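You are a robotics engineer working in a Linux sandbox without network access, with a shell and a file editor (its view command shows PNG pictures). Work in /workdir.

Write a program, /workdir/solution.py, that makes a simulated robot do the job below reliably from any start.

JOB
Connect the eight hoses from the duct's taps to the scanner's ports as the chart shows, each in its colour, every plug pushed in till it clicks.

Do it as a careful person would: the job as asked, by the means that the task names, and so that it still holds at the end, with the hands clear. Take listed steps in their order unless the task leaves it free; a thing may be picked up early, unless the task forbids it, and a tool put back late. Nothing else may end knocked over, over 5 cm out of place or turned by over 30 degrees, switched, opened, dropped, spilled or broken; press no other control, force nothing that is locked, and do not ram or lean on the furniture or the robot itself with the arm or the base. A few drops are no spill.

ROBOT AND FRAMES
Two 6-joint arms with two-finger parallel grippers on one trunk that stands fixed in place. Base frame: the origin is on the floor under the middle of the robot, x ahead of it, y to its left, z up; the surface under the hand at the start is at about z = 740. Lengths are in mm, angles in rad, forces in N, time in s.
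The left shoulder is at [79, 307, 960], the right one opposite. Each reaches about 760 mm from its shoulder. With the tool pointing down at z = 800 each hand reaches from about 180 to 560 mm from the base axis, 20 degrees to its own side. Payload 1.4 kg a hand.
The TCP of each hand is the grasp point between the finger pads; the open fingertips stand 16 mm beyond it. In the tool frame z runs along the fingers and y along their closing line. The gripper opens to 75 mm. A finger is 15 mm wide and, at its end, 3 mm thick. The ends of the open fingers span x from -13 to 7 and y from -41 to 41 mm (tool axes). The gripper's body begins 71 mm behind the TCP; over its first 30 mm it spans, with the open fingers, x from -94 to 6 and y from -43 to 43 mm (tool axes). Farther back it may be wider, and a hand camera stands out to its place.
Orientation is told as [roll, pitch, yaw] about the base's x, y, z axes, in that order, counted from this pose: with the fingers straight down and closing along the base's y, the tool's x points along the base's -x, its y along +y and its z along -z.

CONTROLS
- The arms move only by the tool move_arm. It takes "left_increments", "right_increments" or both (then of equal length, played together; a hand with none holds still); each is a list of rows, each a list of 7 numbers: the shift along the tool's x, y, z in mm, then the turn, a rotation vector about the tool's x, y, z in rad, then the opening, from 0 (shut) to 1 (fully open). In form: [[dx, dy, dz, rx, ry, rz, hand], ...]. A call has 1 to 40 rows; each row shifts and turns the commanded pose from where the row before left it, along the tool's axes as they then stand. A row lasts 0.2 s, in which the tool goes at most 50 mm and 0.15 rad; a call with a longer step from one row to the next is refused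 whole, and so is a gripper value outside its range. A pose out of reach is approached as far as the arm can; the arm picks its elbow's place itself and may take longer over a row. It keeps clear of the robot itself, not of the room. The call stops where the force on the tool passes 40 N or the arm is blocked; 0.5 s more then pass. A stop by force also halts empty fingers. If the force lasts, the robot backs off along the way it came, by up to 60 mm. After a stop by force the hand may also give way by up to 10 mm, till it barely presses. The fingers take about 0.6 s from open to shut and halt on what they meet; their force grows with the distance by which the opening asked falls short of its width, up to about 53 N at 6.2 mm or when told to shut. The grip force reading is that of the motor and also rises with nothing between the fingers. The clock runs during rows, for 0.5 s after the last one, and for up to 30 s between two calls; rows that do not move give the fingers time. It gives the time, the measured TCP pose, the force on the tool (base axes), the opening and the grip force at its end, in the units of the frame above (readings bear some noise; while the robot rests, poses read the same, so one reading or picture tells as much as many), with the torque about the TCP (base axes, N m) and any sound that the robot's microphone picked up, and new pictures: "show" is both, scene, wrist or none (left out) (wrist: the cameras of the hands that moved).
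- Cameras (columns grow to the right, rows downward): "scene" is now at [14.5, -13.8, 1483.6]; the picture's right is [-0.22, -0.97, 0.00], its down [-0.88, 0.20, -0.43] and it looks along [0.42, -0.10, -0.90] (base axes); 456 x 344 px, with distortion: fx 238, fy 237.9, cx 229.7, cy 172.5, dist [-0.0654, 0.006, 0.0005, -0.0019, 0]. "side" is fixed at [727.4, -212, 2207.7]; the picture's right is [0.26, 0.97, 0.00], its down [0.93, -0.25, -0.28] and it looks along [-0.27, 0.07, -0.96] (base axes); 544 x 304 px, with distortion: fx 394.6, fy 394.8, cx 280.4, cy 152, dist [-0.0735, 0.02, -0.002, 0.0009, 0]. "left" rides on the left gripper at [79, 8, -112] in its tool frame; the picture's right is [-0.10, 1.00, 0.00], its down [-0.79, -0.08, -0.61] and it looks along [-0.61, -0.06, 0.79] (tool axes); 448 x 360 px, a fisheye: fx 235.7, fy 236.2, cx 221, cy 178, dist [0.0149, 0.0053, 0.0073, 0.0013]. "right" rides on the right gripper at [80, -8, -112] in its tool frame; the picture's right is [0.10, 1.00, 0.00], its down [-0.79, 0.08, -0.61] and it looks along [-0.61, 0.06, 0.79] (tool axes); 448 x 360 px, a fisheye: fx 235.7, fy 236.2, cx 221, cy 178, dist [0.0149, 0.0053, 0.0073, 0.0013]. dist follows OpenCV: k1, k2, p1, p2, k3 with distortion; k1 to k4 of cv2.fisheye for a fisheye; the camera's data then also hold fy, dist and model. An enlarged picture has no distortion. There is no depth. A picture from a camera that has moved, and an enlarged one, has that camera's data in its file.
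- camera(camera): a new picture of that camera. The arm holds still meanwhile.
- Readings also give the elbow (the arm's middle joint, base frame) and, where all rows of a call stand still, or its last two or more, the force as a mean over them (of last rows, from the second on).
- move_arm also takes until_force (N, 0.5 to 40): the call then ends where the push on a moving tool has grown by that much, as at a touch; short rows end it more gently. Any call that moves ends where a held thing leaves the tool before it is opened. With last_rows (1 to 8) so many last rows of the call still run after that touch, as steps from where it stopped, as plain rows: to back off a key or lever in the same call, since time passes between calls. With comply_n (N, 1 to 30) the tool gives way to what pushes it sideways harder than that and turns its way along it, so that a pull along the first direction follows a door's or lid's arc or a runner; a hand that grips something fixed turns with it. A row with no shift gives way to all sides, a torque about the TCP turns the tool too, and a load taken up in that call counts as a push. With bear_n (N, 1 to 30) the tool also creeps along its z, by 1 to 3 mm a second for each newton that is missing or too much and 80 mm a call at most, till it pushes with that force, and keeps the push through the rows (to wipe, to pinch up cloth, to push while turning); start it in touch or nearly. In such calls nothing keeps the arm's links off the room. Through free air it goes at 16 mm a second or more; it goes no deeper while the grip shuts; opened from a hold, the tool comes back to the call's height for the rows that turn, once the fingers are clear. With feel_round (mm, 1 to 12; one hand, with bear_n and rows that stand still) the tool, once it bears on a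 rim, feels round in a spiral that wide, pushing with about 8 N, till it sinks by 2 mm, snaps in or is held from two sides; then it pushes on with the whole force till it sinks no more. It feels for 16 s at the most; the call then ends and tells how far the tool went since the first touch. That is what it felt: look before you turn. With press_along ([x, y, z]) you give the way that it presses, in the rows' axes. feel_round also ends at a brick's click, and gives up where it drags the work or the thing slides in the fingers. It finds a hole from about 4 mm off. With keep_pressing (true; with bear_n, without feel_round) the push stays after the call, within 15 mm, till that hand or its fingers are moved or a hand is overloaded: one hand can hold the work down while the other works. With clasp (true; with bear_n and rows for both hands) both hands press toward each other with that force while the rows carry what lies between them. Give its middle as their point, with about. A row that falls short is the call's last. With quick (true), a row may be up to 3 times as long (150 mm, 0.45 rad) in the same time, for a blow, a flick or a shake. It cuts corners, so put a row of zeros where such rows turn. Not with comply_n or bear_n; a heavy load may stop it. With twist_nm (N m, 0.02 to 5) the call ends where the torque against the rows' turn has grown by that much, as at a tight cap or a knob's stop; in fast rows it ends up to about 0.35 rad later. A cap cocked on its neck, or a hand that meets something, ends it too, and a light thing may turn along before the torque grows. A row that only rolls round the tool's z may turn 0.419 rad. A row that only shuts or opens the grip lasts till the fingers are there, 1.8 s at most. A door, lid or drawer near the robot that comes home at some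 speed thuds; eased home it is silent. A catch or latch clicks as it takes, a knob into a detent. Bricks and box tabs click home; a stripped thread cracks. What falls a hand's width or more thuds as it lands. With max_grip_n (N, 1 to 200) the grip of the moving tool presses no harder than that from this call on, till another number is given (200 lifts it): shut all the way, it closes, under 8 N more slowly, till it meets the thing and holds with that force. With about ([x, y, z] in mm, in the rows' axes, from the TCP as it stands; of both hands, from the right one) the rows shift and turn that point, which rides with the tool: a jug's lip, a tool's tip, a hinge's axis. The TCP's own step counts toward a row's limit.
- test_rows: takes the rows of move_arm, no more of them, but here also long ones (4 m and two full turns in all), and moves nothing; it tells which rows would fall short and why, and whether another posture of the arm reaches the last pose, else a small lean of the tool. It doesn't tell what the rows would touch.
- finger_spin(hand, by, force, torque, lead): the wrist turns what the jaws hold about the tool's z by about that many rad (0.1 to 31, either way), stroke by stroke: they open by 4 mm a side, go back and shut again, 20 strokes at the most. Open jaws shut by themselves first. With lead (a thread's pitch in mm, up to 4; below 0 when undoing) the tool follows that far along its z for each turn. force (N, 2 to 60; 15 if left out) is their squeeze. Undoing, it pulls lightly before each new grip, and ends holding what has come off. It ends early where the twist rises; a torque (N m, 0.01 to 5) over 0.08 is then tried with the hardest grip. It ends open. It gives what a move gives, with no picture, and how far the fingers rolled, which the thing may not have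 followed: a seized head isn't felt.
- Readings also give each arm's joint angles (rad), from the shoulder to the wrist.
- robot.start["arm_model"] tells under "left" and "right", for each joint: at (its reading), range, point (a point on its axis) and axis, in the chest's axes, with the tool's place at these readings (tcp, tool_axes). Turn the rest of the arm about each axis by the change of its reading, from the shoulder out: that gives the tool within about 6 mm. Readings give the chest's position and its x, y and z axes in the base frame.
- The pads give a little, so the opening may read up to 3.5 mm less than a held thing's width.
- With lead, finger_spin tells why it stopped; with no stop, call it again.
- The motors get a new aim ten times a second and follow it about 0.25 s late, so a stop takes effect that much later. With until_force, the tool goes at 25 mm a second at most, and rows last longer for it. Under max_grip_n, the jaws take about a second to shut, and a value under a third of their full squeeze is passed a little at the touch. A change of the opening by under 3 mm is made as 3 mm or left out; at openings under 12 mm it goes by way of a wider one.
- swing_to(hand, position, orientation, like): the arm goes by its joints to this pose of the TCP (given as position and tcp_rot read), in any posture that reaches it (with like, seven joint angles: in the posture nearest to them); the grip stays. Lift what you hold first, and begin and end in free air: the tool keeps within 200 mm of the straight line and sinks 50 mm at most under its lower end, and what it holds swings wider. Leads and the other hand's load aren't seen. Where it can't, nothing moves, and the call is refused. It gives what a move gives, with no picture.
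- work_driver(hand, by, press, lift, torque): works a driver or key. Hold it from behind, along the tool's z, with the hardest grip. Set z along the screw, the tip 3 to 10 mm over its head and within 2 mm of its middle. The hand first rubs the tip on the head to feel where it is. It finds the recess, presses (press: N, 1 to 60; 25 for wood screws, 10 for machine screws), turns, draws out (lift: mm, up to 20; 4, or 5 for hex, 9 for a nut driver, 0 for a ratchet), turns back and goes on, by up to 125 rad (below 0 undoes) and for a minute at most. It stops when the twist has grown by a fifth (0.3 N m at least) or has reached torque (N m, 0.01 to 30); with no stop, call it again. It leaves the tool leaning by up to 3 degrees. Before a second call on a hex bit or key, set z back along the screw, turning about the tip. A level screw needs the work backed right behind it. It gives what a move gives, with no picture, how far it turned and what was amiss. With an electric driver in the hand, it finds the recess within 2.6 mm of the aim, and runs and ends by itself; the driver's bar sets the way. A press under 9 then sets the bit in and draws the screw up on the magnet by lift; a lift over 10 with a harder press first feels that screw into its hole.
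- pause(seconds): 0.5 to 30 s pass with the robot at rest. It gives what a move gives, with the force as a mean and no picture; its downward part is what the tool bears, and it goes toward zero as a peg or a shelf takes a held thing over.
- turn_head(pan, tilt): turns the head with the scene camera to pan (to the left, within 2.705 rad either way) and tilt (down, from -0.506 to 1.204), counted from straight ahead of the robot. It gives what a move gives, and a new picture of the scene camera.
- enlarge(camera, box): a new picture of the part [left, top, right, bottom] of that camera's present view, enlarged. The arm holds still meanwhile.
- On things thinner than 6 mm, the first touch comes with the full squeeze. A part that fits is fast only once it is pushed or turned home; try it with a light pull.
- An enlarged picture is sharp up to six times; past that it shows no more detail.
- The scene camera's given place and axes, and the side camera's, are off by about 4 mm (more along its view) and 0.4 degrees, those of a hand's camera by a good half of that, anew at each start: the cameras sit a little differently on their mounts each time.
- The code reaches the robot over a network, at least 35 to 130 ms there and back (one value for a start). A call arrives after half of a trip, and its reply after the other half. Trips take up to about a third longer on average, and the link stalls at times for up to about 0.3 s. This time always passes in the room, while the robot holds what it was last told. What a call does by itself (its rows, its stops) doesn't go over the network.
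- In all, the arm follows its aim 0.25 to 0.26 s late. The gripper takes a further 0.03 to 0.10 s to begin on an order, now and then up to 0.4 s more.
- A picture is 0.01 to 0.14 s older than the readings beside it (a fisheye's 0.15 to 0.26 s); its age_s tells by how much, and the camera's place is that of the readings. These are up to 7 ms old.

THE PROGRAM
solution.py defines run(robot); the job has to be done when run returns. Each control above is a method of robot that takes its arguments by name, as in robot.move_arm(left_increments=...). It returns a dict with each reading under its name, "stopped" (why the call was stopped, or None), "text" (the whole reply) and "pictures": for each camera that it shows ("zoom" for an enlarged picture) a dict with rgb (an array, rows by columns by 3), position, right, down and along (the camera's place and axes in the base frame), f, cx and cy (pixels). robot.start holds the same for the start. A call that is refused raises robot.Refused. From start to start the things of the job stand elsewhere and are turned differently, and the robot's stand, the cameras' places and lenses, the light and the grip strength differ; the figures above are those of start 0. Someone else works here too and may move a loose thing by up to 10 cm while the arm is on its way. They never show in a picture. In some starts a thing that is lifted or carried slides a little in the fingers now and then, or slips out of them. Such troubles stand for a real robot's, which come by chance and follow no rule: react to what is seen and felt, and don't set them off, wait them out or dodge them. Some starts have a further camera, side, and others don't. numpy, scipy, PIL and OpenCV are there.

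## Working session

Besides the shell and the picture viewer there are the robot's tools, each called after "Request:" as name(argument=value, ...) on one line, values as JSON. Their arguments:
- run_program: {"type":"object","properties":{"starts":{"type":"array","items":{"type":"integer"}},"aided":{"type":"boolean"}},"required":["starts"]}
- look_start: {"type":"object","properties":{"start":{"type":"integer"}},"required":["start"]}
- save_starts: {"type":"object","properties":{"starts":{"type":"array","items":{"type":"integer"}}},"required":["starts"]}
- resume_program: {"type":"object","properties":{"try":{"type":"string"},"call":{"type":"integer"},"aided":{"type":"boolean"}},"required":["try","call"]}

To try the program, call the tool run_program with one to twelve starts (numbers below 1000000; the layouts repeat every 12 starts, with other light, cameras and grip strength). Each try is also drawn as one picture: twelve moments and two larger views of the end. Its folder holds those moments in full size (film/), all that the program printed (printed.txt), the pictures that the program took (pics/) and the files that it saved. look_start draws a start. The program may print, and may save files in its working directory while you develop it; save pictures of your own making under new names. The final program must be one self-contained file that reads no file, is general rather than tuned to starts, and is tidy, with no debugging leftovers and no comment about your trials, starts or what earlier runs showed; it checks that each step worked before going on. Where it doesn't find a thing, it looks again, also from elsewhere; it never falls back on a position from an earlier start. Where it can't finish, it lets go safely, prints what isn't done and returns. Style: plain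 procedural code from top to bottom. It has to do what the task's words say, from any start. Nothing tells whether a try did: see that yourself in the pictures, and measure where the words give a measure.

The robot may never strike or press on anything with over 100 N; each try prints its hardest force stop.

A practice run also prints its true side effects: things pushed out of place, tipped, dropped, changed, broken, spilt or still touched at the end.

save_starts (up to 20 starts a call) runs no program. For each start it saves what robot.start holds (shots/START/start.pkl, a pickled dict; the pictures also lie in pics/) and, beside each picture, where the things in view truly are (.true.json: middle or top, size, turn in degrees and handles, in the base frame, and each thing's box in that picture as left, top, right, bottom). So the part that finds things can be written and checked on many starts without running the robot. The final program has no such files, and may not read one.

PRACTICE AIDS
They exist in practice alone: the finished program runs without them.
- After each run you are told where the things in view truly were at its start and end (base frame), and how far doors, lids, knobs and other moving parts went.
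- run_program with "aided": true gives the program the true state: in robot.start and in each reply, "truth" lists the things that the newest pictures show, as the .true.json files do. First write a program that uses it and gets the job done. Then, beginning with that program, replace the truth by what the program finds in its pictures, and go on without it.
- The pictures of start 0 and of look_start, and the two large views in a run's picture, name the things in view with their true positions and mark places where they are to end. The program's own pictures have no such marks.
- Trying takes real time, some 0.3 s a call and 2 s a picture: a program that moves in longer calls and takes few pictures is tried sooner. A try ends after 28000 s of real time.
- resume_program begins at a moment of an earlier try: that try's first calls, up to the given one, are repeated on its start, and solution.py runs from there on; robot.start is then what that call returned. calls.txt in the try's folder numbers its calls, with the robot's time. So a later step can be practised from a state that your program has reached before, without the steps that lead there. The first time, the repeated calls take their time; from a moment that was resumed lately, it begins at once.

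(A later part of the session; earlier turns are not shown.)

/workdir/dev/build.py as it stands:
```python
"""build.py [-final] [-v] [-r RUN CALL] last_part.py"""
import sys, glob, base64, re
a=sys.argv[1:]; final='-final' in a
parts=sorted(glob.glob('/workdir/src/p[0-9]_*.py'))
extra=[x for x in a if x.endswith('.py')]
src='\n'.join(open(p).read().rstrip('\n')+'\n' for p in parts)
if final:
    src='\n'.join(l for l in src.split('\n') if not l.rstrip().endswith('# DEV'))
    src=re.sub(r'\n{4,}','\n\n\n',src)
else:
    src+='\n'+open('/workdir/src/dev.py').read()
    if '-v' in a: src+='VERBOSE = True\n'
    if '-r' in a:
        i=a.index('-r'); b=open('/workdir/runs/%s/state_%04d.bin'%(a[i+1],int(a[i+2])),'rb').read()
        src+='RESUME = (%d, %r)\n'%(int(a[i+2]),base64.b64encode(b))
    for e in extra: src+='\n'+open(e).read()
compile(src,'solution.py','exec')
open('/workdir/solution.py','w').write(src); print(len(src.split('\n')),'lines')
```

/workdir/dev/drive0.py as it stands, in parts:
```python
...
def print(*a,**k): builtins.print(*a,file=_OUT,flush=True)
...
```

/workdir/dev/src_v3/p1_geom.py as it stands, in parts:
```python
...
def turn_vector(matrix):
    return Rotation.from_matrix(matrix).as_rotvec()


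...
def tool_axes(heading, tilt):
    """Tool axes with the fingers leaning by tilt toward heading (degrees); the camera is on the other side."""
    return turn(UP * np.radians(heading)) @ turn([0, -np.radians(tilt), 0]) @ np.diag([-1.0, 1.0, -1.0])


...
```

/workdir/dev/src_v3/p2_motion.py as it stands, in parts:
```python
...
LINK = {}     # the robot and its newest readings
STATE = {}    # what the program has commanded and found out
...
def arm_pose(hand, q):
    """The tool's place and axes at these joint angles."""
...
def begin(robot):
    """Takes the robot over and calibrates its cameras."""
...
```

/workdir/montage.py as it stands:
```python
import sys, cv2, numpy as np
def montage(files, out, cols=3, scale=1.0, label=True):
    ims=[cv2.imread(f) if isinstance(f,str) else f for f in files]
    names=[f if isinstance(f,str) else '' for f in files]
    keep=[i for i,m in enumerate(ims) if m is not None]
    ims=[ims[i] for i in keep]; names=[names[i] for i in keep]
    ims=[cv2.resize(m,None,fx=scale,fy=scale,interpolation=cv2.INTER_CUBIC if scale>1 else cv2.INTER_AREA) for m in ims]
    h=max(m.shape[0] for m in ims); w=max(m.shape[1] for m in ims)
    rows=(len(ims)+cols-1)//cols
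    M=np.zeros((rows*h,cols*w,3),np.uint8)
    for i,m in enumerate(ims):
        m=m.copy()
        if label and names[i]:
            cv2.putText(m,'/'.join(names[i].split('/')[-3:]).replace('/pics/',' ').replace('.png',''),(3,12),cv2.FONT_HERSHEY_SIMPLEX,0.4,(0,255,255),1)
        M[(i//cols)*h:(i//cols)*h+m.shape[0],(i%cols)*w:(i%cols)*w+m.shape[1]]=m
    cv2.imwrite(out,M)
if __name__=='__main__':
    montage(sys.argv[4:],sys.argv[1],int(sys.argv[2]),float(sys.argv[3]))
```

View /workdir/tmp/m.png

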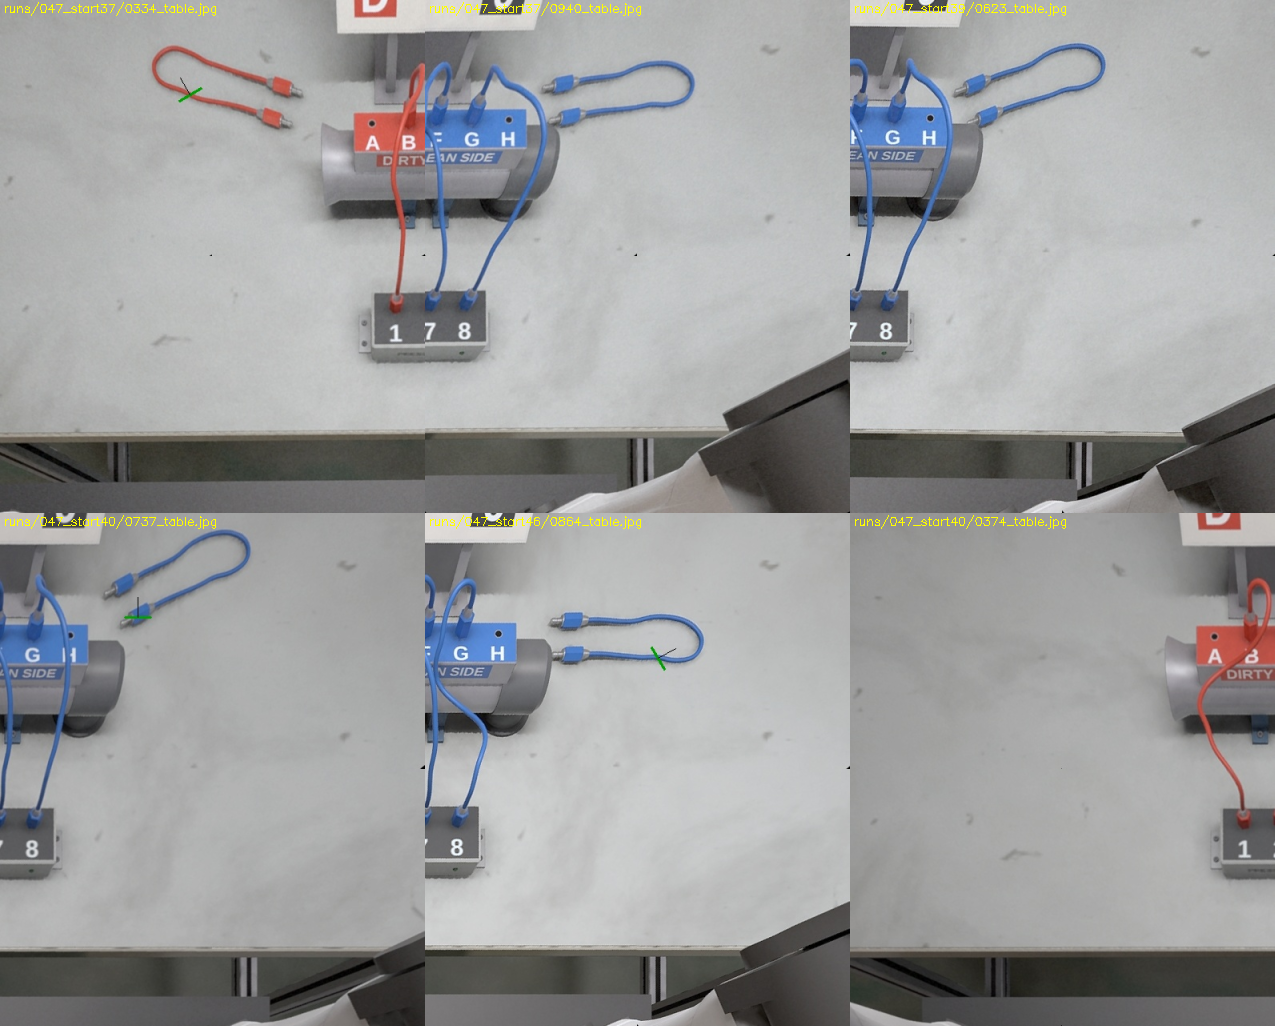

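```bash
cd /workdir; cat dev/pin.py; R=0 python3 dev/pin.py runs/047_start* runs/042_start* | sort -k3 | head -90; cat dev/off.py
```

```text
import sys,re,numpy as np
for d in sys.argv[1:]:
    cur=None; last=None
    for l in open(d+'/out.txt'):
        t=l[12:]
        m=re.match(r'hose at \[\s*(\S+)\s+(\S+)\s+\S+\] (\S+) (\S+) (\S+)',t)
        if m: cur=(l[:4],)+tuple(float(x) for x in m.groups())
        elif t.startswith('pinched') and cur:
            x,y=cur[1:3]; s=1 if y>-20 else -1; r=np.hypot(x-60,y-300*s); b=np.degrees(np.arctan2(y-300*s,x-60))
            if r>float(__import__('os').environ.get('R',0)): print(d[-11:],cur[0],'r %.0f rel %.0f tilt %.0f cost %.1f'%(r,(cur[3]-b+180)%360-180,cur[4],cur[5]),t.strip())
            cur=None
047_start44  828 r 202 rel -51 tilt 10 cost 0.6 pinched 3.8 [-1.38 -0.07 -8.18]
/042_start9  352 r 316 rel -66 tilt 10 cost 0.2 pinched 3.1 [ 2.68  2.18 -6.59]
/042_start9  501 r 317 rel 108 tilt 10 cost 0.3 pinched 3.1 [ 9.79 -0.53 -5.67]
/042_start5  854 r 320 rel 94 tilt 10 cost 0.1 pinched 3.6 [-4.31  2.21 -6.79]
042_start11  261 r 327 rel -88 tilt 10 cost 0.3 pinched 3.7 [-8.81 -4.46 -7.97]
/042_start9  429 r 332 rel -0 tilt 10 cost 0.2 pinched 3.1 [-1.23 -7.34 -6.27]
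/042_start5  985 r 335 rel 82 tilt 10 cost 0.3 pinched 3.8 [-1.74  0.77 -6.  ]
047_start46  295 r 348 rel -91 tilt 10 cost 0.1 pinched 3.6 [11.89  0.46 -5.27]
/042_start9  712 r 357 rel -89 tilt 10 cost 0.6 pinched 3.6 [ 6.39  0.54 -6.28]
/042_start2  303 r 359 rel 97 tilt -10 cost 1.2 pinched 3.7 [-10.78   2.58  -8.59]
047_start45  948 r 360 rel 100 tilt 10 cost 0.3 pinched 3.6 [11.32 -4.56 -5.5 ]
/042_start4  587 r 362 rel -63 tilt 10 cost 0.1 pinched 3.7 [-4.1   0.11 -7.48]
047_start38  317 r 363 rel 79 tilt 10 cost 1.1 pinched 4.1 [-10.68   5.22  -8.56]
/042_start5  965 r 367 rel 58 tilt 10 cost 0.1 pinched 3.6 [ 1.48 -2.62 -6.08]
/042_start5 1025 r 368 rel 82 tilt 10 cost 0.0 pinched 3.0 [-0.78  0.7  -5.49]
/042_start3  563 r 375 rel 107 tilt 10 cost 0.2 pinched 3.7 [ 0.79 -1.15 -6.3 ]
/042_start1  125 r 382 rel -87 tilt 10 cost 0.2 pinched 3.4 [-10.23   0.24  -8.92]
047_start45  199 r 387 rel -15 tilt 10 cost 0.2 pinched 3.3 [ 0.59 -0.51 -6.18]
042_start10  741 r 387 rel 110 tilt 10 cost 0.2 pinched 3.9 [-11.58   2.39  -8.2 ]
047_start39  276 r 390 rel -45 tilt 10 cost 0.2 pinched 3.6 [-1.45 -1.5  -6.78]
/042_start3  236 r 392 rel -44 tilt 10 cost 0.2 pinched 3.7 [-1.67 -2.2  -6.98]
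/042_start1  145 r 398 rel -0 tilt 10 cost 0.8 pinched 3.4 [ 0.34 -0.36 -8.68]
/042_start9  969 r 399 rel 54 tilt 10 cost 1.5 pinched 3.8 [10.56  1.65 -4.65]
042_start11  166 r 425 rel -95 tilt 10 cost 0.9 pinched 3.7 [-10.47   3.62  -7.7 ]
047_start37  118 r 426 rel -95 tilt 10 cost 0.3 pinched 3.7 [-8.15  2.41 -8.48]
/042_start2  194 r 428 rel -96 tilt 10 cost 0.4 pinched 4.0 [-6.5   1.28 -8.78]
047_start38  205 r 432 rel -96 tilt 10 cost 0.4 pinched 3.7 [-8.66  1.74 -8.68]
/042_start0  570 r 432 rel 75 tilt 10 cost 0.1 pinched 3.6 [ 6.32 -8.57 -3.28]
/042_start1  105 r 435 rel -93 tilt 10 cost 0.3 pinched 3.4 [-7.2   1.37 -8.68]
/042_start5  834 r 436 rel -19 tilt 10 cost 0.4 pinched 3.8 [-4.11 -1.62 -6.38]
047_start41  682 r 437 rel -18 tilt 10 cost 0.4 pinched 3.9 [-5.58 -0.71 -6.11]
042_start10  804 r 454 rel -25 tilt 10 cost 0.6 pinched 3.6 [-6.51 -5.8  -7.75]
/042_start9  392 r 455 rel 35 tilt 10 cost 0.1 pinched 3.8 [ 5.46 -5.99 -5.33]
042_start11  304 r 457 rel -44 tilt 10 cost 0.1 pinched 4.0 [-1.15 -1.81 -8.07]
/042_start9  616 r 460 rel 77 tilt 10 cost 0.4 pinched 2.9 [10.74 -6.59 -4.96]
/042_start9  412 r 468 rel 101 tilt 10 cost 0.3 pinched 0.0 [10.43 -2.17 -1.4 ]
/042_start9  481 r 471 rel -12 tilt 10 cost 0.2 pinched 3.1 [-5.35 -6.61 -6.21]
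047_start45  663 r 472 rel -25 tilt 10 cost 1.0 pinched 3.6 [-3.63 -3.97 -6.09]
047_start45  179 r 474 rel -113 tilt 10 cost 1.0 pinched 4.2 [ 4.59 -1.03 -5.57]
/042_start9  372 r 475 rel -46 tilt 10 cost 1.2 pinched 4.3 [ 2.29  0.8  -5.95]
/042_start0  682 r 475 rel -58 tilt 10 cost 0.2 pinched 3.0 [ 8.8  -4.81 -4.87]
047_start36  295 r 477 rel -34 tilt 10 cost 0.4 pinched 3.9 [-4.51 -5.05 -7.98]
/042_start0  237 r 480 rel -33 tilt 10 cost 0.4 pinched 4.0 [-5.21 -3.25 -7.89]
/042_start9  994 r 482 rel -105 tilt 10 cost 0.4 pinched 3.1 [ 5.64  1.65 -5.08]
/042_start1 1015 r 485 rel -52 tilt 10 cost 0.4 pinched 3.4 [ 1.06 -1.72 -4.17]
/042_start5  945 r 486 rel 102 tilt 10 cost 0.4 pinched 3.4 [-4.15  1.97 -6.29]
/042_start9  263 r 486 rel 51 tilt 10 cost 0.2 pinched 3.8 [ 8.84 -1.31 -5.24]
047_start38  830 r 487 rel -45 tilt 10 cost 0.2 pinched 3.7 [ 4.39 -1.89 -5.64]
/042_start2  788 r 488 rel -45 tilt 10 cost 0.2 pinched 3.4 [ 5.66 -1.19 -5.87]
047_start44  649 r 492 rel -46 tilt 10 cost 0.2 pinched 3.8 [-5.96 -3.07 -8.19]
/042_start0  481 r 496 rel 102 tilt 10 cost 0.5 pinched 3.8 [ 9.74 -4.9  -4.19]
/042_start5 1005 r 501 rel 81 tilt 10 cost 0.3 pinched 3.6 [-0.67 -0.24 -5.79]
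/042_start1  929 r 504 rel -43 tilt 10 cost 0.9 pinched 3.4 [-1.92  0.34 -3.51]
/042_start1  836 r 506 rel -56 tilt 10 cost 0.8 pinched 3.4 [ 1.79 -2.   -3.38]
047_start36  602 r 506 rel 101 tilt 10 cost 0.5 pinched 3.3 [10.1  -3.52 -3.99]
/042_start9  732 r 506 rel 90 tilt 10 cost 0.3 pinched 2.9 [11.61 -3.91 -4.06]
/042_start5 1196 r 508 rel -24 tilt 10 cost 0.1 pinched 3.8 [-6.72 -4.52 -6.1 ]
/042_start9  521 r 510 rel -55 tilt 10 cost 0.4 pinched 3.1 [ 2.89 -2.12 -4.52]
047_start45 1059 r 510 rel 60 tilt 10 cost 0.4 pinched 3.6 [ 8.83 -3.39 -3.92]
/042_start5 1045 r 510 rel 62 tilt 10 cost 0.6 pinched 3.1 [-0.32 -1.5  -5.99]
047_start37  239 r 511 rel -11 tilt 10 cost 0.6 pinched 3.7 [-0.94 -1.76 -8.49]
/042_start9  461 r 512 rel -50 tilt 10 cost 0.3 pinched 3.1 [ 2.09 -1.62 -5.22]
/042_start1  737 r 512 rel -62 tilt 10 cost 0.3 pinched 3.4 [ 3.34 -1.89 -4.98]
047_start41  421 r 521 rel -78 tilt 25 cost 0.7 pinched 3.0 [-1.06  1.04 -3.38]
/042_start1  244 r 522 rel -71 tilt 25 cost 0.9 pinched 3.0 [-5.78 -1.97 -7.91]
/042_start5  582 r 522 rel -77 tilt 25 cost 0.7 pinched 3.1 [-2.11  1.44 -3.58]
/042_start7  527 r 526 rel -67 tilt 25 cost 0.9 pinched 2.9 [ 8.65 -1.26 -1.62]
042_start11  652 r 526 rel 74 tilt 25 cost 0.7 pinched 3.1 [-2.2   0.99 -6.86]
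047_start43  936 r 533 rel -66 tilt 25 cost 0.9 pinched 3.0 [12.84 -1.18 -1.64]
/042_start6  237 r 534 rel -66 tilt 25 cost 0.6 pinched 3.4 [ 3.17  2.26 -5.34]
042_start10  824 r 535 rel -65 tilt 25 cost 0.8 pinched 3.1 [-4.26 -1.92 -7.09]
047_start45  219 r 535 rel -65 tilt 25 cost 1.4 pinched 3.3 [ 2.1  -0.21 -2.23]
047_start42  246 r 535 rel -67 tilt 25 cost 0.7 pinched 3.1 [ 2.16  0.47 -5.25]
/042_start1  995 r 543 rel -49 tilt 25 cost 1.1 pinched 3.4 [ 2.82 -3.86  0.67]
047_start41  873 r 558 rel -44 tilt 25 cost 0.6 pinched 3.3 [-0.6   1.4  -3.58]
042_start10  761 r 561 rel -3 tilt 25 cost 0.8 pinched 3.4 [-3.57 -8.11 -9.58]
/042_start4  242 r 564 rel -59 tilt 38 cost 1.6 pinched 2.0 [-2.79 -0.98  2.09]
/042_start3  583 r 573 rel -6 tilt 25 cost 1.0 pinched 2.8 [ 3.34  4.75 -2.18]
042_start10  272 r 576 rel 46 tilt 38 cost 2.5 pinched 3.1 [7.56 0.59 4.81]
042_start10  721 r 581 rel -52 tilt 38 cost 2.7 pinched 2.6 [ 8.07 -5.96 -6.39]
047_start46  864 r 583 rel -40 tilt 38 cost 3.1 pinched 0.0 [11.69 -2.77 -5.8 ]
047_start36  692 r 584 rel -49 tilt 38 cost 2.5 pinched 3.3 [ 7.93 -6.19  7.02]
047_start37 1163 r 592 rel 15 tilt 38 cost 8.4 pinched 0.0 [  2.08  -1.09 -13.15]
047_start37  453 r 593 rel 15 tilt 38 cost 8.3 pinched 0.0 [  5.49  -2.72 -11.17]
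047_start37  385 r 594 rel 15 tilt 38 cost 6.5 pinched 0.0 [  2.14   0.96 -13.1 ]
047_start37 1078 r 594 rel 15 tilt 38 cost 6.7 pinched 0.0 [  2.9   -2.77 -11.64]
047_start46  275 r 596 rel 41 tilt 38 cost 3.5 pinched 2.4 [ 0.74 -3.54  2.83]
047_start37 1214 r 600 rel 14 tilt 38 cost 10.3 pinched 0.0 [  2.87  -1.45 -13.18]
047_start37 1231 r 600 rel 14 tilt 38 cost 11.9 pinched 0.0 [  3.9    1.59 -12.24]
047_start40  737 r 601 rel 3 tilt 38 cost 5.8 pinched 0.0 [ 7.43  1.54 -6.34]
import sys, json, glob, pickle, os
sys.path.insert(0,'/workdir')
import numpy as np, cv2
from montage import montage
np.set_printoptions(precision=2, suppress=True, linewidth=170)
def use(*parts, ns):
    for p in parts: exec(compile(open('/workdir/src/'+p).read(),p,'exec'),ns)
def loadpic(f):
    f=f.replace('.png','').replace('.json','')
    p=json.load(open(f+'.json')); p['rgb']=cv2.imread(f+'.png')[:,:,::-1].copy()
    for k in ('position','right','down','along'): p[k]=np.array(p[k],float)
    return p
def bgr(a): 
    a=np.clip(a,0,255).astype(np.uint8)
    return np.ascontiguousarray(a[:,:,::-1]) if a.ndim==3 else cv2.cvtColor(a,cv2.COLOR_GRAY2BGR)
def useall(ns):
    for p in sorted(glob.glob('/workdir/src/p[0-9]_*.py')): exec(compile(open(p).read(),p,'exec'),ns)
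    ns['log']=lambda *a: print('   ',*[round(float(x),3) if isinstance(x,(float,np.floating)) else x for x in a]) if ns.get('SAY',True) else None
    for n in ('dev_call','dev_move','dev_keep','dev_image','dev_checkpoint','dev_plug','dev_choices'): ns[n]=lambda *a: None
def fake_close_up(ns, files):
    pics=[loadpic(f) for f in files]
    def close_up(camera, points, least=76):
        def q(p):
            u=ns['project'](p,np.reshape(points,(-1,3))); h,w=p['rgb'].shape[:2]
            return ((u[:,0]>0)&(u[:,0]<w)&(u[:,1]>0)&(u[:,1]<h)).mean()+p['f']*1e-5
        return max(pics,key=q)
    ns['close_up']=close_up
    return pics
def devtools(ns):
    s=open('/workdir/src/dev.py').read(); exec(s[s.index('def overlay'):],ns)
```

```bash
cd /workdir; grep -h -B3 -A2 "robot's body" runs/047_start*/out.txt | cut -c1-250 | head -70; grep -c "robot's body" runs/0[34]*/out.txt | grep -v ":0"
```

```text
 354  531.7   parked right [-1. -1.  6. -1. -3. -1.]
 359  532.7 choices (264 -341 b64 s0 o33: 0.5) (460 -395 b98 s-6 o33: 1.1) (375 -331 b93 s-12 o33: 3.1) (313 -364 b60 s0 o33: 3.2) (417 -329 b93 s-12 o33: 6.7) (418 -399 b97 s0 o33: 7.4)
 362  541.8 lying r [ 253. -358.  743.] pin -13.1 y -0.9 dep 84.3 th 55.3 side 2.5 roll -4 mis 0.00 q 0.00 w 50.1
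 363  541.8   !! move_arm ["right hand out of reach, approached as far as the arm can: row 1 (row 1: the arm would meet the robot's body; short by 12.0 mm and 0.0 rad)"]
 363  543.1   move r [ 249. -364.  775.] err [ 8.8 17.8 44.7] [0.2 0.3 2.4] sag [-1  7 -6 -1  5  2] F [0.9, 0.6, 1.2]
 363  543.1 TROUBLE an arm was held up
--
 472  748.5 checkpoint
 475  753.3   parked left [-0.  2. -2.  1.  3.  1.]
 480  754.3 choices (264 -341 b64 s0 o33: 0.5) (375 -331 b93 s0 o33: 0.6) (313 -364 b60 s0 o33: 0.7) (417 -329 b92 s0 o33: 0.7)
 482  761.0   !! move_arm ["right hand out of reach, approached as far as the arm can: row 2 (row 2: the arm would meet the robot's body; short by 13.0 mm and 0.0 rad)"]
 482  762.1   move r [ 261. -348.  829.] err [-3.9  1.8 32.8] [-0.1 -0.  -0.1] sag [-3 12 -4 -7  4  3] F [-0.6, 0.9, 1.2]
 482  762.1 TROUBLE an arm was held up
--
 843 1192.5   parked left [-6. -3. -3.  9.  1.  5.]
 848 1193.6 choices (264 -341 b64 s0 o33: 0.5) (313 -364 b60 s0 o33: 0.7)
 851 1200.7 lying r [ 253. -358.  742.] pin -10.6 y -2.4 dep 87.8 th 53.8 side 2.2 roll -3 mis 0.00 q 0.00 w 50.1
 852 1200.7   !! move_arm ["right hand out of reach, approached as far as the arm can: row 1 (row 1: the arm would meet the robot's body; short by 14.0 mm and 0.017 rad)"]
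 852 1202.3   move r [ 249. -365.  774.] err [ 9.5 14.6 48. ] [0.1 0.4 1.9] sag [-2 11 -1 -6  8 -2] F [-0.3, -0.5, 0.0]
 852 1202.3 TROUBLE an arm was held up
--
 483  709.0   parked left [-7. -6.  5. -3.  9.  7.]
 484  709.8   parked right [ -2.   2. -10.   6.  -0.  -2.]
 489  710.8 choices (234 -338 b79 s0 o33: 0.6) (345 -268 b99 s0 o33: 0.6)
 491  716.7   !! move_arm ["right hand out of reach, approached as far as the arm can: row 2 (row 2: the arm would meet the robot's body; short by 3.0 mm and 0.0 rad)"]
 491  717.7   move r [ 233. -345.  829.] err [ 0.2  0.1 23. ] [-0.2 -0.2 -0. ] sag [ -2   3 -10   7   2   1] F [-0.3, -0.4, 1.1]
 491  717.7 TROUBLE an arm was held up
--
 620  898.3   parked right [ 1. -1.  1.  2. -4. -3.]
 625  899.4 choices (234 -338 b79 s0 o33: 0.6)
 628  905.9 lying r [ 226. -328.  746.] pin 15.2 y -9.6 dep 83.3 th 53.9 side 1.7 roll 0 mis 0.00 q 0.00 w 49.6
 629  905.9   !! move_arm ["right hand out of reach, approached as far as the arm can: row 1 (row 1: the arm would meet the robot's body; short by 16.0 mm and 0.017 rad)"]
 629  907.5   move r [ 224. -335.  778.] err [ 9.  -8.6 50.7] [0.1 0.2 1.3] sag [ 1 -2  0 -1  2 -3] F [-0.8, -0.7, 1.0]
 629  907.5 TROUBLE an arm was held up
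--
 630  909.2 checkpoint
 633  915.4   parked right [-2.  2. -4.  4. -3.  5.]
 638  916.5 choices (234 -338 b79 s0 o33: 3.1)
 640  921.5   !! move_arm ["right hand out of reach, approached as far as the arm can: row 2 (row 2: the arm would meet the robot's body; short by 12.0 mm and 0.0 rad)"]
 640  922.5   move r [ 233. -345.  829.] err [-0.8 -0.2 31.7] [-0.1  0.   0.1] sag [ 1 -1 -3  5  1 -1] F [-1.6, -0.4, 1.2]
 640  922.5 TROUBLE an arm was held up
--
 799 1131.2   parked right [ 2.  3.  1. -1. -7. -4.]
 804 1132.3 choices (234 -338 b79 s0 o33: 0.6)
 807 1137.5 lying r [ 225. -329.  745.] pin 16.3 y -10.8 dep 81.9 th 54.2 side 1.3 roll 2 mis 0.00 q 0.00 w 50.5
 808 1137.5   !! move_arm ["right hand out of reach, approached as far as the arm can: row 1 (row 1: the arm would meet the robot's body; short by 17.0 mm and 0.017 rad)"]
 808 1139.5   move r [ 224. -336.  777.] err [ 9.1 -8.6 50.3] [0.1 0.3 1.2] sag [ 0 -7  1  4  1  2] F [-0.2, -0.4, 1.0]
 808 1139.5 TROUBLE an arm was held up
--
 809 1141.3 checkpoint
 812 1147.5   parked right [ 2.  9. -8. -4. -1.  3.]
 817 1148.5 choices (234 -338 b79 s0 o33: 3.1)
 819 1152.4   !! move_arm ["right hand out of reach, approached as far as the arm can: row 2 (row 2: the arm would meet the robot's body; short by 15.0 mm and 0.0 rad)"]
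 819 1153.4   move r [ 233. -345.  829.] err [-1.   0.8 35.3] [0.1 0.3 0.3] sag [ 4  0  4 -8  3 -7] F [-1.9, 0.5, 0.5]
 819 1153.4 TROUBLE an arm was held up
--
 828 1162.0 choices (234 -338 b79 s0 o33: 5.6)
 828 1162.0 hose at [ 218. -426.  747.] 270 10 0.598
 828 1162.0 spot (385, 100) 1
 833 1168.4   !! move_arm ["right hand out of reach, approached as far as the arm can: row 3 (row 3: the arm would meet the robot's body; short by 7.0 mm and 0.0 rad)"]
 833 1169.5   move r [ 210. -424.  743.] err [-0.3  0.  12.9] [-0.2 -0.1 -0.2] sag [  0 -14   0   8  -2  -3] F [-0.4, 2.3, 6.6]
 834 1170.5 pinched 3.8 [-1.38 -0.07 -8.18]
--
 580  887.6 hanging l [ 393.   17. 1053.] pin 5.0 y -4.6 dep 91.4 th 18.3 side 3.4 roll 20 mis 0.15 q 0.00 w 74.4
 583  891.8 hanging l [ 413.  -27. 1067.] pin 32.0 y -11.2 dep 76.9 th 89.3 side 7.2 roll 22 mis 0.23 q 0.00 w 74.4
 585  895.2 TROUBLE the hanging plug does not come between the fingers
 587  896.5   !! move_arm ["left hand out of reach, approached as far as the arm can: row 12 (row 12: the arm would meet the robot's body; short by 14.0 mm and 0.07 rad)"]
 587  899.6   move l [ 190.  560. 1020.] err [  82.6 -291.3   10. ] [  9.  -61.9 -61.2] sag [ -5 -28   6   8  11  10] F [-0.4, -1.6, -1.9]
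 588  901.2   parked left [  1.  13. -13.   7.   5.  -7.]
runs/032_start8/out.txt:30
runs/036_start14/out.txt:2
runs/047_start43/out.txt:3
runs/047_start44/out.txt:6
runs/047_start45/out.txt:1
```

```bash
cd /workdir; ls runs/047_start44 | grep -v jpg | head -20; sed -n 486,492p runs/047_start44/calls.txt | cut -c1-400; ls dev
```

```text
calls.txt
film
film.png
out.txt
pics
printed.txt
solution.py
state_0013.bin
state_0045.bin
state_0097.bin
state_0133.bin
state_0186.bin
state_0222.bin
state_0297.bin
state_0337.bin
state_0390.bin
state_0429.bin
state_0480.bin
state_0492.bin
state_0530.bin
486 710.9 s enlarge
487 710.9 s enlarge
488 711.0 s enlarge
489 711.0 s enlarge
490 716.7 s move_arm
491 717.7 s move_arm
492 719.2 s move_arm
base0.py
build.py
drive0.py
e1.py
e10.py
e11.py
e12.py
e13.py
e14.py
e15.py
e16.py
e17.py
e18.py
e19.py
e2.py
e20.py
e21.py
e22.py
e23.py
e24.py
e25.py
e26.py
e27.py
e28.py
e3.py
e30.py
e31.py
e4.py
e5.py
e6.py
e7.py
e8.py
e9.py
ed.py
ent.py
hang.py
lag.py
mk.sh
mot0.py
o1.py
o10.py
o11.py
o12.py
o13.py
o14.py
o15.py
o16.py
o17.py
o18.py
o2.py
o3.py
o4.py
o5.py
o6.py
o7.py
o8.py
o9.py
off.py
picof.py
pin.py
pk.py
rig.npy
show.sh
src_v1
src_v2
src_v3
sum.py
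t1.py
t10.py
t11.py
t12.py
t2.py
t3.py
t4.py
t5.py
t6.py
t7.py
t8.py
t9.py
```

```bash
cd /workdir; awk '$1>=664 && $1<=686' runs/047_start37/out.txt | cut -c1-260; echo; awk '$1>=553 && $1<=567' runs/047_start42/out.txt | cut -c1-260; grep -c "other arm" runs/04*/out.txt | grep -v ":0"
```

```text
 664 1006.1    slide 5.0 [ 0.1  0.2 -3.1]
 665 1006.8    slide 6.5 [ 0.2  0.2 -3.2]
 667 1008.4   track left 0.788
 667 1008.4 watch l 7 s 0.96 ahead 0.7 left 0.2 h -2.7 view -0.1 0.2 lean 0.2 held [19.2 -0.2 31.5]
 667 1008.4 ENTER left 7 0 2.679 True
 667 1008.4   press 14
 669 1011.1   track right 0.624
 669 1011.1 watch r E s 0.66 ahead 0.3 left -1.9 h -6.5 view -2.4 -0.2 lean 3.1 held [20.5 -0.2 25.8]
 669 1011.1 SEAL right E 14 6.641
 669 1011.1   press 14
 671 1013.7   track left 0.757
 671 1013.7 watch l 7 s 0.93 ahead 3.0 left 0.2 h -8.0 view 0.4 -0.1 lean 0.4 held [19.4 -0.8 31.1]
 671 1013.7 SEAL left 7 14 7.914
 671 1013.7   press 28
 673 1016.4   track right 0.646
 673 1016.4 watch r E s 0.51 ahead 1.7 left -0.7 h -7.5 view -0.7 -0.4 lean 2.8 held [19.2  0.1 27.3]
 673 1016.4   depth 7.509
 673 1016.4   press 34
 674 1016.4   !! move_arm ['right hand out of reach, approached as far as the arm can: row 2 (row 2: the arm would meet the other arm; short by 7.0 mm and 0.017 rad)', 'stopped in row 3 (right hand): the arm was blocked; the commanded pose is now the measured 
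 675 1018.2   track right 0.677
 675 1018.2 watch r E s 0.04 ahead 1.0 left 1.6 h -8.3 view 0.6 1.8 lean 5.7 held [17.8  0.2 28.3]
 675 1018.2   depth 8.999
 675 1018.2   press 40
 676 1018.2   !! move_arm ['right hand out of reach, approached as far as the arm can: row 2 (row 2: the arm would meet the other arm; short by 51.0 mm and 0.175 rad)', 'stopped in row 3 (right hand): the arm was blocked; the commanded pose is now the measured
 677 1019.9   track right 0.726
 677 1019.9 watch r E s 0.44 ahead 3.8 left 1.7 h -8.2 view 2.4 -0.3 lean 5.9 held [16.7  0.2 29.7]
 677 1019.9   depth 8.532
 679 1024.9   move r [ 553. -203.  877.] err [ -8.8  -8.1 -10. ] [-1.6  3.3 -1.3] sag [  7 -12   7 -30  15   4] F [-4.1, -3.0, 0.6]
 680 1024.9 standing r [ 558. -196.  863.] pin -7.3 y -0.4 dep 19.9 th 29.9 side -6.1 roll 3 mis 0.23 q 0.62 w 28.6
 681 1027.0   move r [ 554. -199.  873.] err [ -8.4 -12.5  -4.6] [-1.9  2.7 -1.4] sag [ 16 -20  14 -30  30   4] F [-4.4, -4.5, 0.9]
 682 1027.0 standing r [ 559. -194.  861.] pin -8.6 y 2.9 dep 21.3 th 25.3 side -1.1 roll 4 mis 0.21 q 0.61 w 28.6
 683 1029.0   move r [ 555. -196.  871.] err [-9.8 -9.1 -1.6] [-2.   2.7 -1. ] sag [ 20 -26  24 -30  30   8] F [-5.3, -5.3, -0.1]
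 684 1029.0 standing r [ 557. -194.  861.] pin -4.1 y -0.2 dep 18.3 th 28.6 side 0.5 roll 8 mis 0.21 q 0.60 w 28.6
 685 1030.9   move r [ 555. -196.  871.] err [-11.   -9.5   0.9] [-1.8  2.7 -0.5] sag [ 25 -28  30 -30  30   6] F [-5.1, -4.4, 0.6]
 686 1030.9 standing r [ 549. -205.  871.] pin -1.8 y -3.3 dep 3.9 th 30.3 side -0.4 roll 27 mis 0.25 q 0.39 w 28.6
 686 1030.9 TROUBLE the fingers do not get round the plug in its hole

 553  867.6 hanging l [ 378.   27. 1025.] pin 10.9 y 13.9 dep 92.8 th 30.6 side 29.6 roll 0 mis 0.17 q 0.00 w 74.8
 553  867.6   hangs at [-52.  27.  -0.] (-15, 15, 2, 430)
 555  873.1 hanging l [ 406.   24. 1020.] pin 15.0 y 2.3 dep 97.1 th 64.2 side 34.6 roll -28 mis 0.13 q 0.73 w 74.8
 557  876.7 hanging l [ 405.   23. 1019.] pin 8.7 y 1.3 dep 33.9 th 58.4 side 9.3 roll 21 mis 0.05 q 0.94 w 74.8
 559  879.4 hanging l [ 405.   23. 1018.] pin 8.1 y -1.1 dep 11.0 th 54.5 side 12.8 roll 19 mis 0.07 q 0.91 w 74.8
 561  881.7 held l [ 408.   23. 1017.] pin 9.4 y -0.2 dep 13.9 th 58.4 side -0.3 roll 6 mis 0.14 q 0.79 w 12.9
 562  881.7   !! move_arm ['left hand out of reach, approached as far as the arm can: row 2 (row 2: the arm would meet the other arm; short by 7.0 mm and 0.052 rad)', 'right hand out of reach, approached as far as the arm can: row 2 (row 2: the arm would meet 
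 562  884.8   move l [ 361.  106. 1054.] err [ 33.  -78.3 -26. ] [21.9  1.1 34.7] sag [ 0  1 -6 -3 -3  6] F [0.7, -2.6, 1.5]
 562  884.8   move r [ 421. -106. 1052.] err [-12.6  16.7 217. ] [-67.9 -38.6 -19.7] sag [ -1   4 -10  -4 -11   0] F [-0.5, -1.6, -1.3]
 562  884.8 TROUBLE an arm was held up
 563  884.8   !! move_arm ['left hand out of reach, approached as far as the arm can: row 1 (row 1: the arm would meet the other arm; short by 11.0 mm and 0.017 rad)']
 563  885.6   move l [ 394.   28. 1040.] err [  0.    0.  -12.1] [ 0.1 -0.   0.1] sag [ 0  1 -6 -3 -3  6] F [1.1, -1.6, 0.7]
 564  885.6   !! move_arm ['left hand out of reach, approached as far as the arm can: row 1 (row 1: the arm would meet the other arm; short by 8.0 mm and 0.07 rad)', 'right hand out of reach, approached as far as the arm can: row 1 (row 1: the arm would meet t
 564  886.4   move l [ 361.  106. 1054.] err [ 33.  -78.3 -26.1] [22.   1.  34.8] sag [ 0  1 -6 -3 -3  6] F [1.3, -1.0, 0.7]
 564  886.4   move r [ 421. -106. 1052.] err [-12.6  16.5 217.2] [-67.9 -38.6 -19.7] sag [ -1   4 -10  -4 -11   0] F [-0.8, -1.2, -1.6]
 564  886.4 TROUBLE an arm was held up
 565  886.4   !! move_arm ['left hand out of reach, approached as far as the arm can: row 1 (row 1: the arm would meet the other arm; short by 10.0 mm and 0.017 rad)']
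 565  887.1   move l [ 394.   28. 1040.] err [  0.    0.1 -12.2] [0. 0. 0.] sag [ 0  1 -6 -3 -3  6] F [1.2, -1.0, -0.2]
 566  887.1   !! move_arm ['left hand out of reach, approached as far as the arm can: row 1 (row 1: the arm would meet the other arm; short by 9.0 mm and 0.07 rad)', 'right hand out of reach, approached as far as the arm can: row 1 (row 1: the arm would meet t
 566  887.9   move l [ 361.  106. 1054.] err [ 33.  -78.2 -26.2] [22.   1.  34.8] sag [ 0  1 -6 -3 -3  6] F [-0.1, -2.1, 1.1]
 566  887.9   move r [ 421. -106. 1052.] err [-12.6  16.5 217.3] [-67.9 -38.6 -19.7] sag [ -1   4 -10  -4 -11   0] F [0.2, -0.4, -1.4]
 566  887.9 TROUBLE an arm was held up
 567  887.9   !! move_arm ['left hand out of reach, approached as far as the arm can: row 1 (row 1: the arm would meet the other arm; short by 11.0 mm and 0.017 rad)']
 567  888.6   move l [ 394.   28. 1040.] err [  0.    0.  -12.2] [0. 0. 0.] sag [ 0  1 -6 -3 -3  6] F [1.1, -1.4, 1.6]
runs/040_start16/out.txt:4
runs/040_start8/out.txt:2
runs/042_start2/out.txt:4
runs/042_start6/out.txt:7
runs/042_start8/out.txt:1
runs/047_start37/out.txt:2
runs/047_start38/out.txt:5
runs/047_start42/out.txt:109
runs/047_start43/out.txt:5
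runs/047_start45/out.txt:5
```

```bash
cd /workdir; cat > dev/e32.py <<'EOF'
def probe(hand, tools):
    p0, r0 = arm_pose(hand, STATE["aim"][hand]); rows = []
    for p1, r1 in tools:
        rows.append([*map(float, r0.T @ (p1 - p0)), *map(float, turn_vector(r0.T @ r1)), 0.5]); p0, r0 = p1, r1
    return LINK["robot"].test_rows(**{hand + "_increments": rows})
def run(robot):
    import re
    begin(robot); out = []
    hand = "right"
    first = True
    for y in (-250, -320, -390, -460, -530):
        for heading, tilt in [(b + 180, -35) for b in (45, 64, 80, 100, 120)] + [(270, 10), (270, -10), (315, 10), (0, 10), (0, -10), (45, 10)]:
            axes = tool_axes(heading, tilt)
            for z in (755, 830):
                xs = np.arange(330, 150, -5.0)
                tools = [(np.array([340., y, 900]), axes)] + [(np.array([x, y, z]), axes) for x in xs]
                r = probe(hand, tools); t = r["text"]
                if first: print(t[:1500]); first = False
                out.append((y, heading, tilt, z, t))
    pickle.dump(out, open("probe.pkl", "wb"))
EOF
python3 dev/build.py dev/e32.py
```

```text
1862 lines
```

Request:
run_program(starts=[44])

```text
start 44: the program ran to its end; ended at 8 s after 113 calls; force stops 0; side effects: none; picture: runs/048_start44/film.png
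truly, at the start (base frame, mm): red test hose middle [343.0, 268.0, 744.0]; red hose plug middle [354.0, 166.0, 747.0], turned -161.0 degrees; red hose plug middle [394.0, 180.0, 747.0], turned -162.0 degrees; red test hose middle [275.0, 331.0, 744.0]; red hose plug middle [233.0, 238.0, 747.0], turned 167.0 degrees; red hose plug middle [272.0, 227.0, 747.0], turned 169.0 degrees; red test hose middle [425.0, 356.0, 744.0]; red hose plug middle [390.0, 259.0, 747.0], turned 172.0 degrees; red hose plug middle [432.0, 253.0, 747.0], turned 172.0 degrees; red test hose middle [530.0, 309.0, 744.0]; red hose plug middle [538.0, 206.0, 747.0], turned -163.0 degrees; red hose plug middle [578.0, 218.0, 747.0], turned -163.0 degrees; blue test hose middle [189.0, -433.0, 744.0]; blue hose plug middle [189.0, -331.0, 747.0], turned -12.0 degrees; blue hose plug middle [230.0, -339.0, 747.0], turned -12.0 degrees; blue test hose middle [293.0, -434.0, 744.0]
truly, at the end (base frame, mm): red test hose middle [343.0, 268.0, 744.0]; red hose plug middle [354.0, 166.0, 747.0], turned -161.0 degrees; red hose plug middle [394.0, 180.0, 747.0], turned -162.0 degrees; red test hose middle [275.0, 331.0, 744.0]; red hose plug middle [233.0, 238.0, 747.0], turned 167.0 degrees; red hose plug middle [272.0, 227.0, 747.0], turned 169.0 degrees; red test hose middle [425.0, 356.0, 744.0]; red hose plug middle [390.0, 259.0, 747.0], turned 172.0 degrees; red hose plug middle [432.0, 253.0, 747.0], turned 172.0 degrees; red test hose middle [530.0, 309.0, 744.0]; red hose plug middle [538.0, 206.0, 747.0], turned -163.0 degrees; red hose plug middle [578.0, 218.0, 747.0], turned -163.0 degrees; blue test hose middle [189.0, -433.0, 744.0]; blue hose plug middle [189.0, -331.0,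 747.0], turned -12.0 degrees; blue hose plug middle [230.0, -339.0, 747.0], turned -12.0 degrees; blue test hose middle [293.0, -434.0, 744.0]
right hand would fall short: row 1, 2, 3, 4, 5, 6, 7, 8, 9, 10, 11, 12, 13, 14, 15, 16, 17, 18, 19, 20, 21, 22, 23, 24, 25, 26, 27, 28, 29, 30, 31, 32, 33, 34, 35, 36, 37 (row 1: joint 6 at its end (1 is at the shoulder); short by 9.0 mm and 0.105 rad; no clear posture reaches the last pose from here)
```

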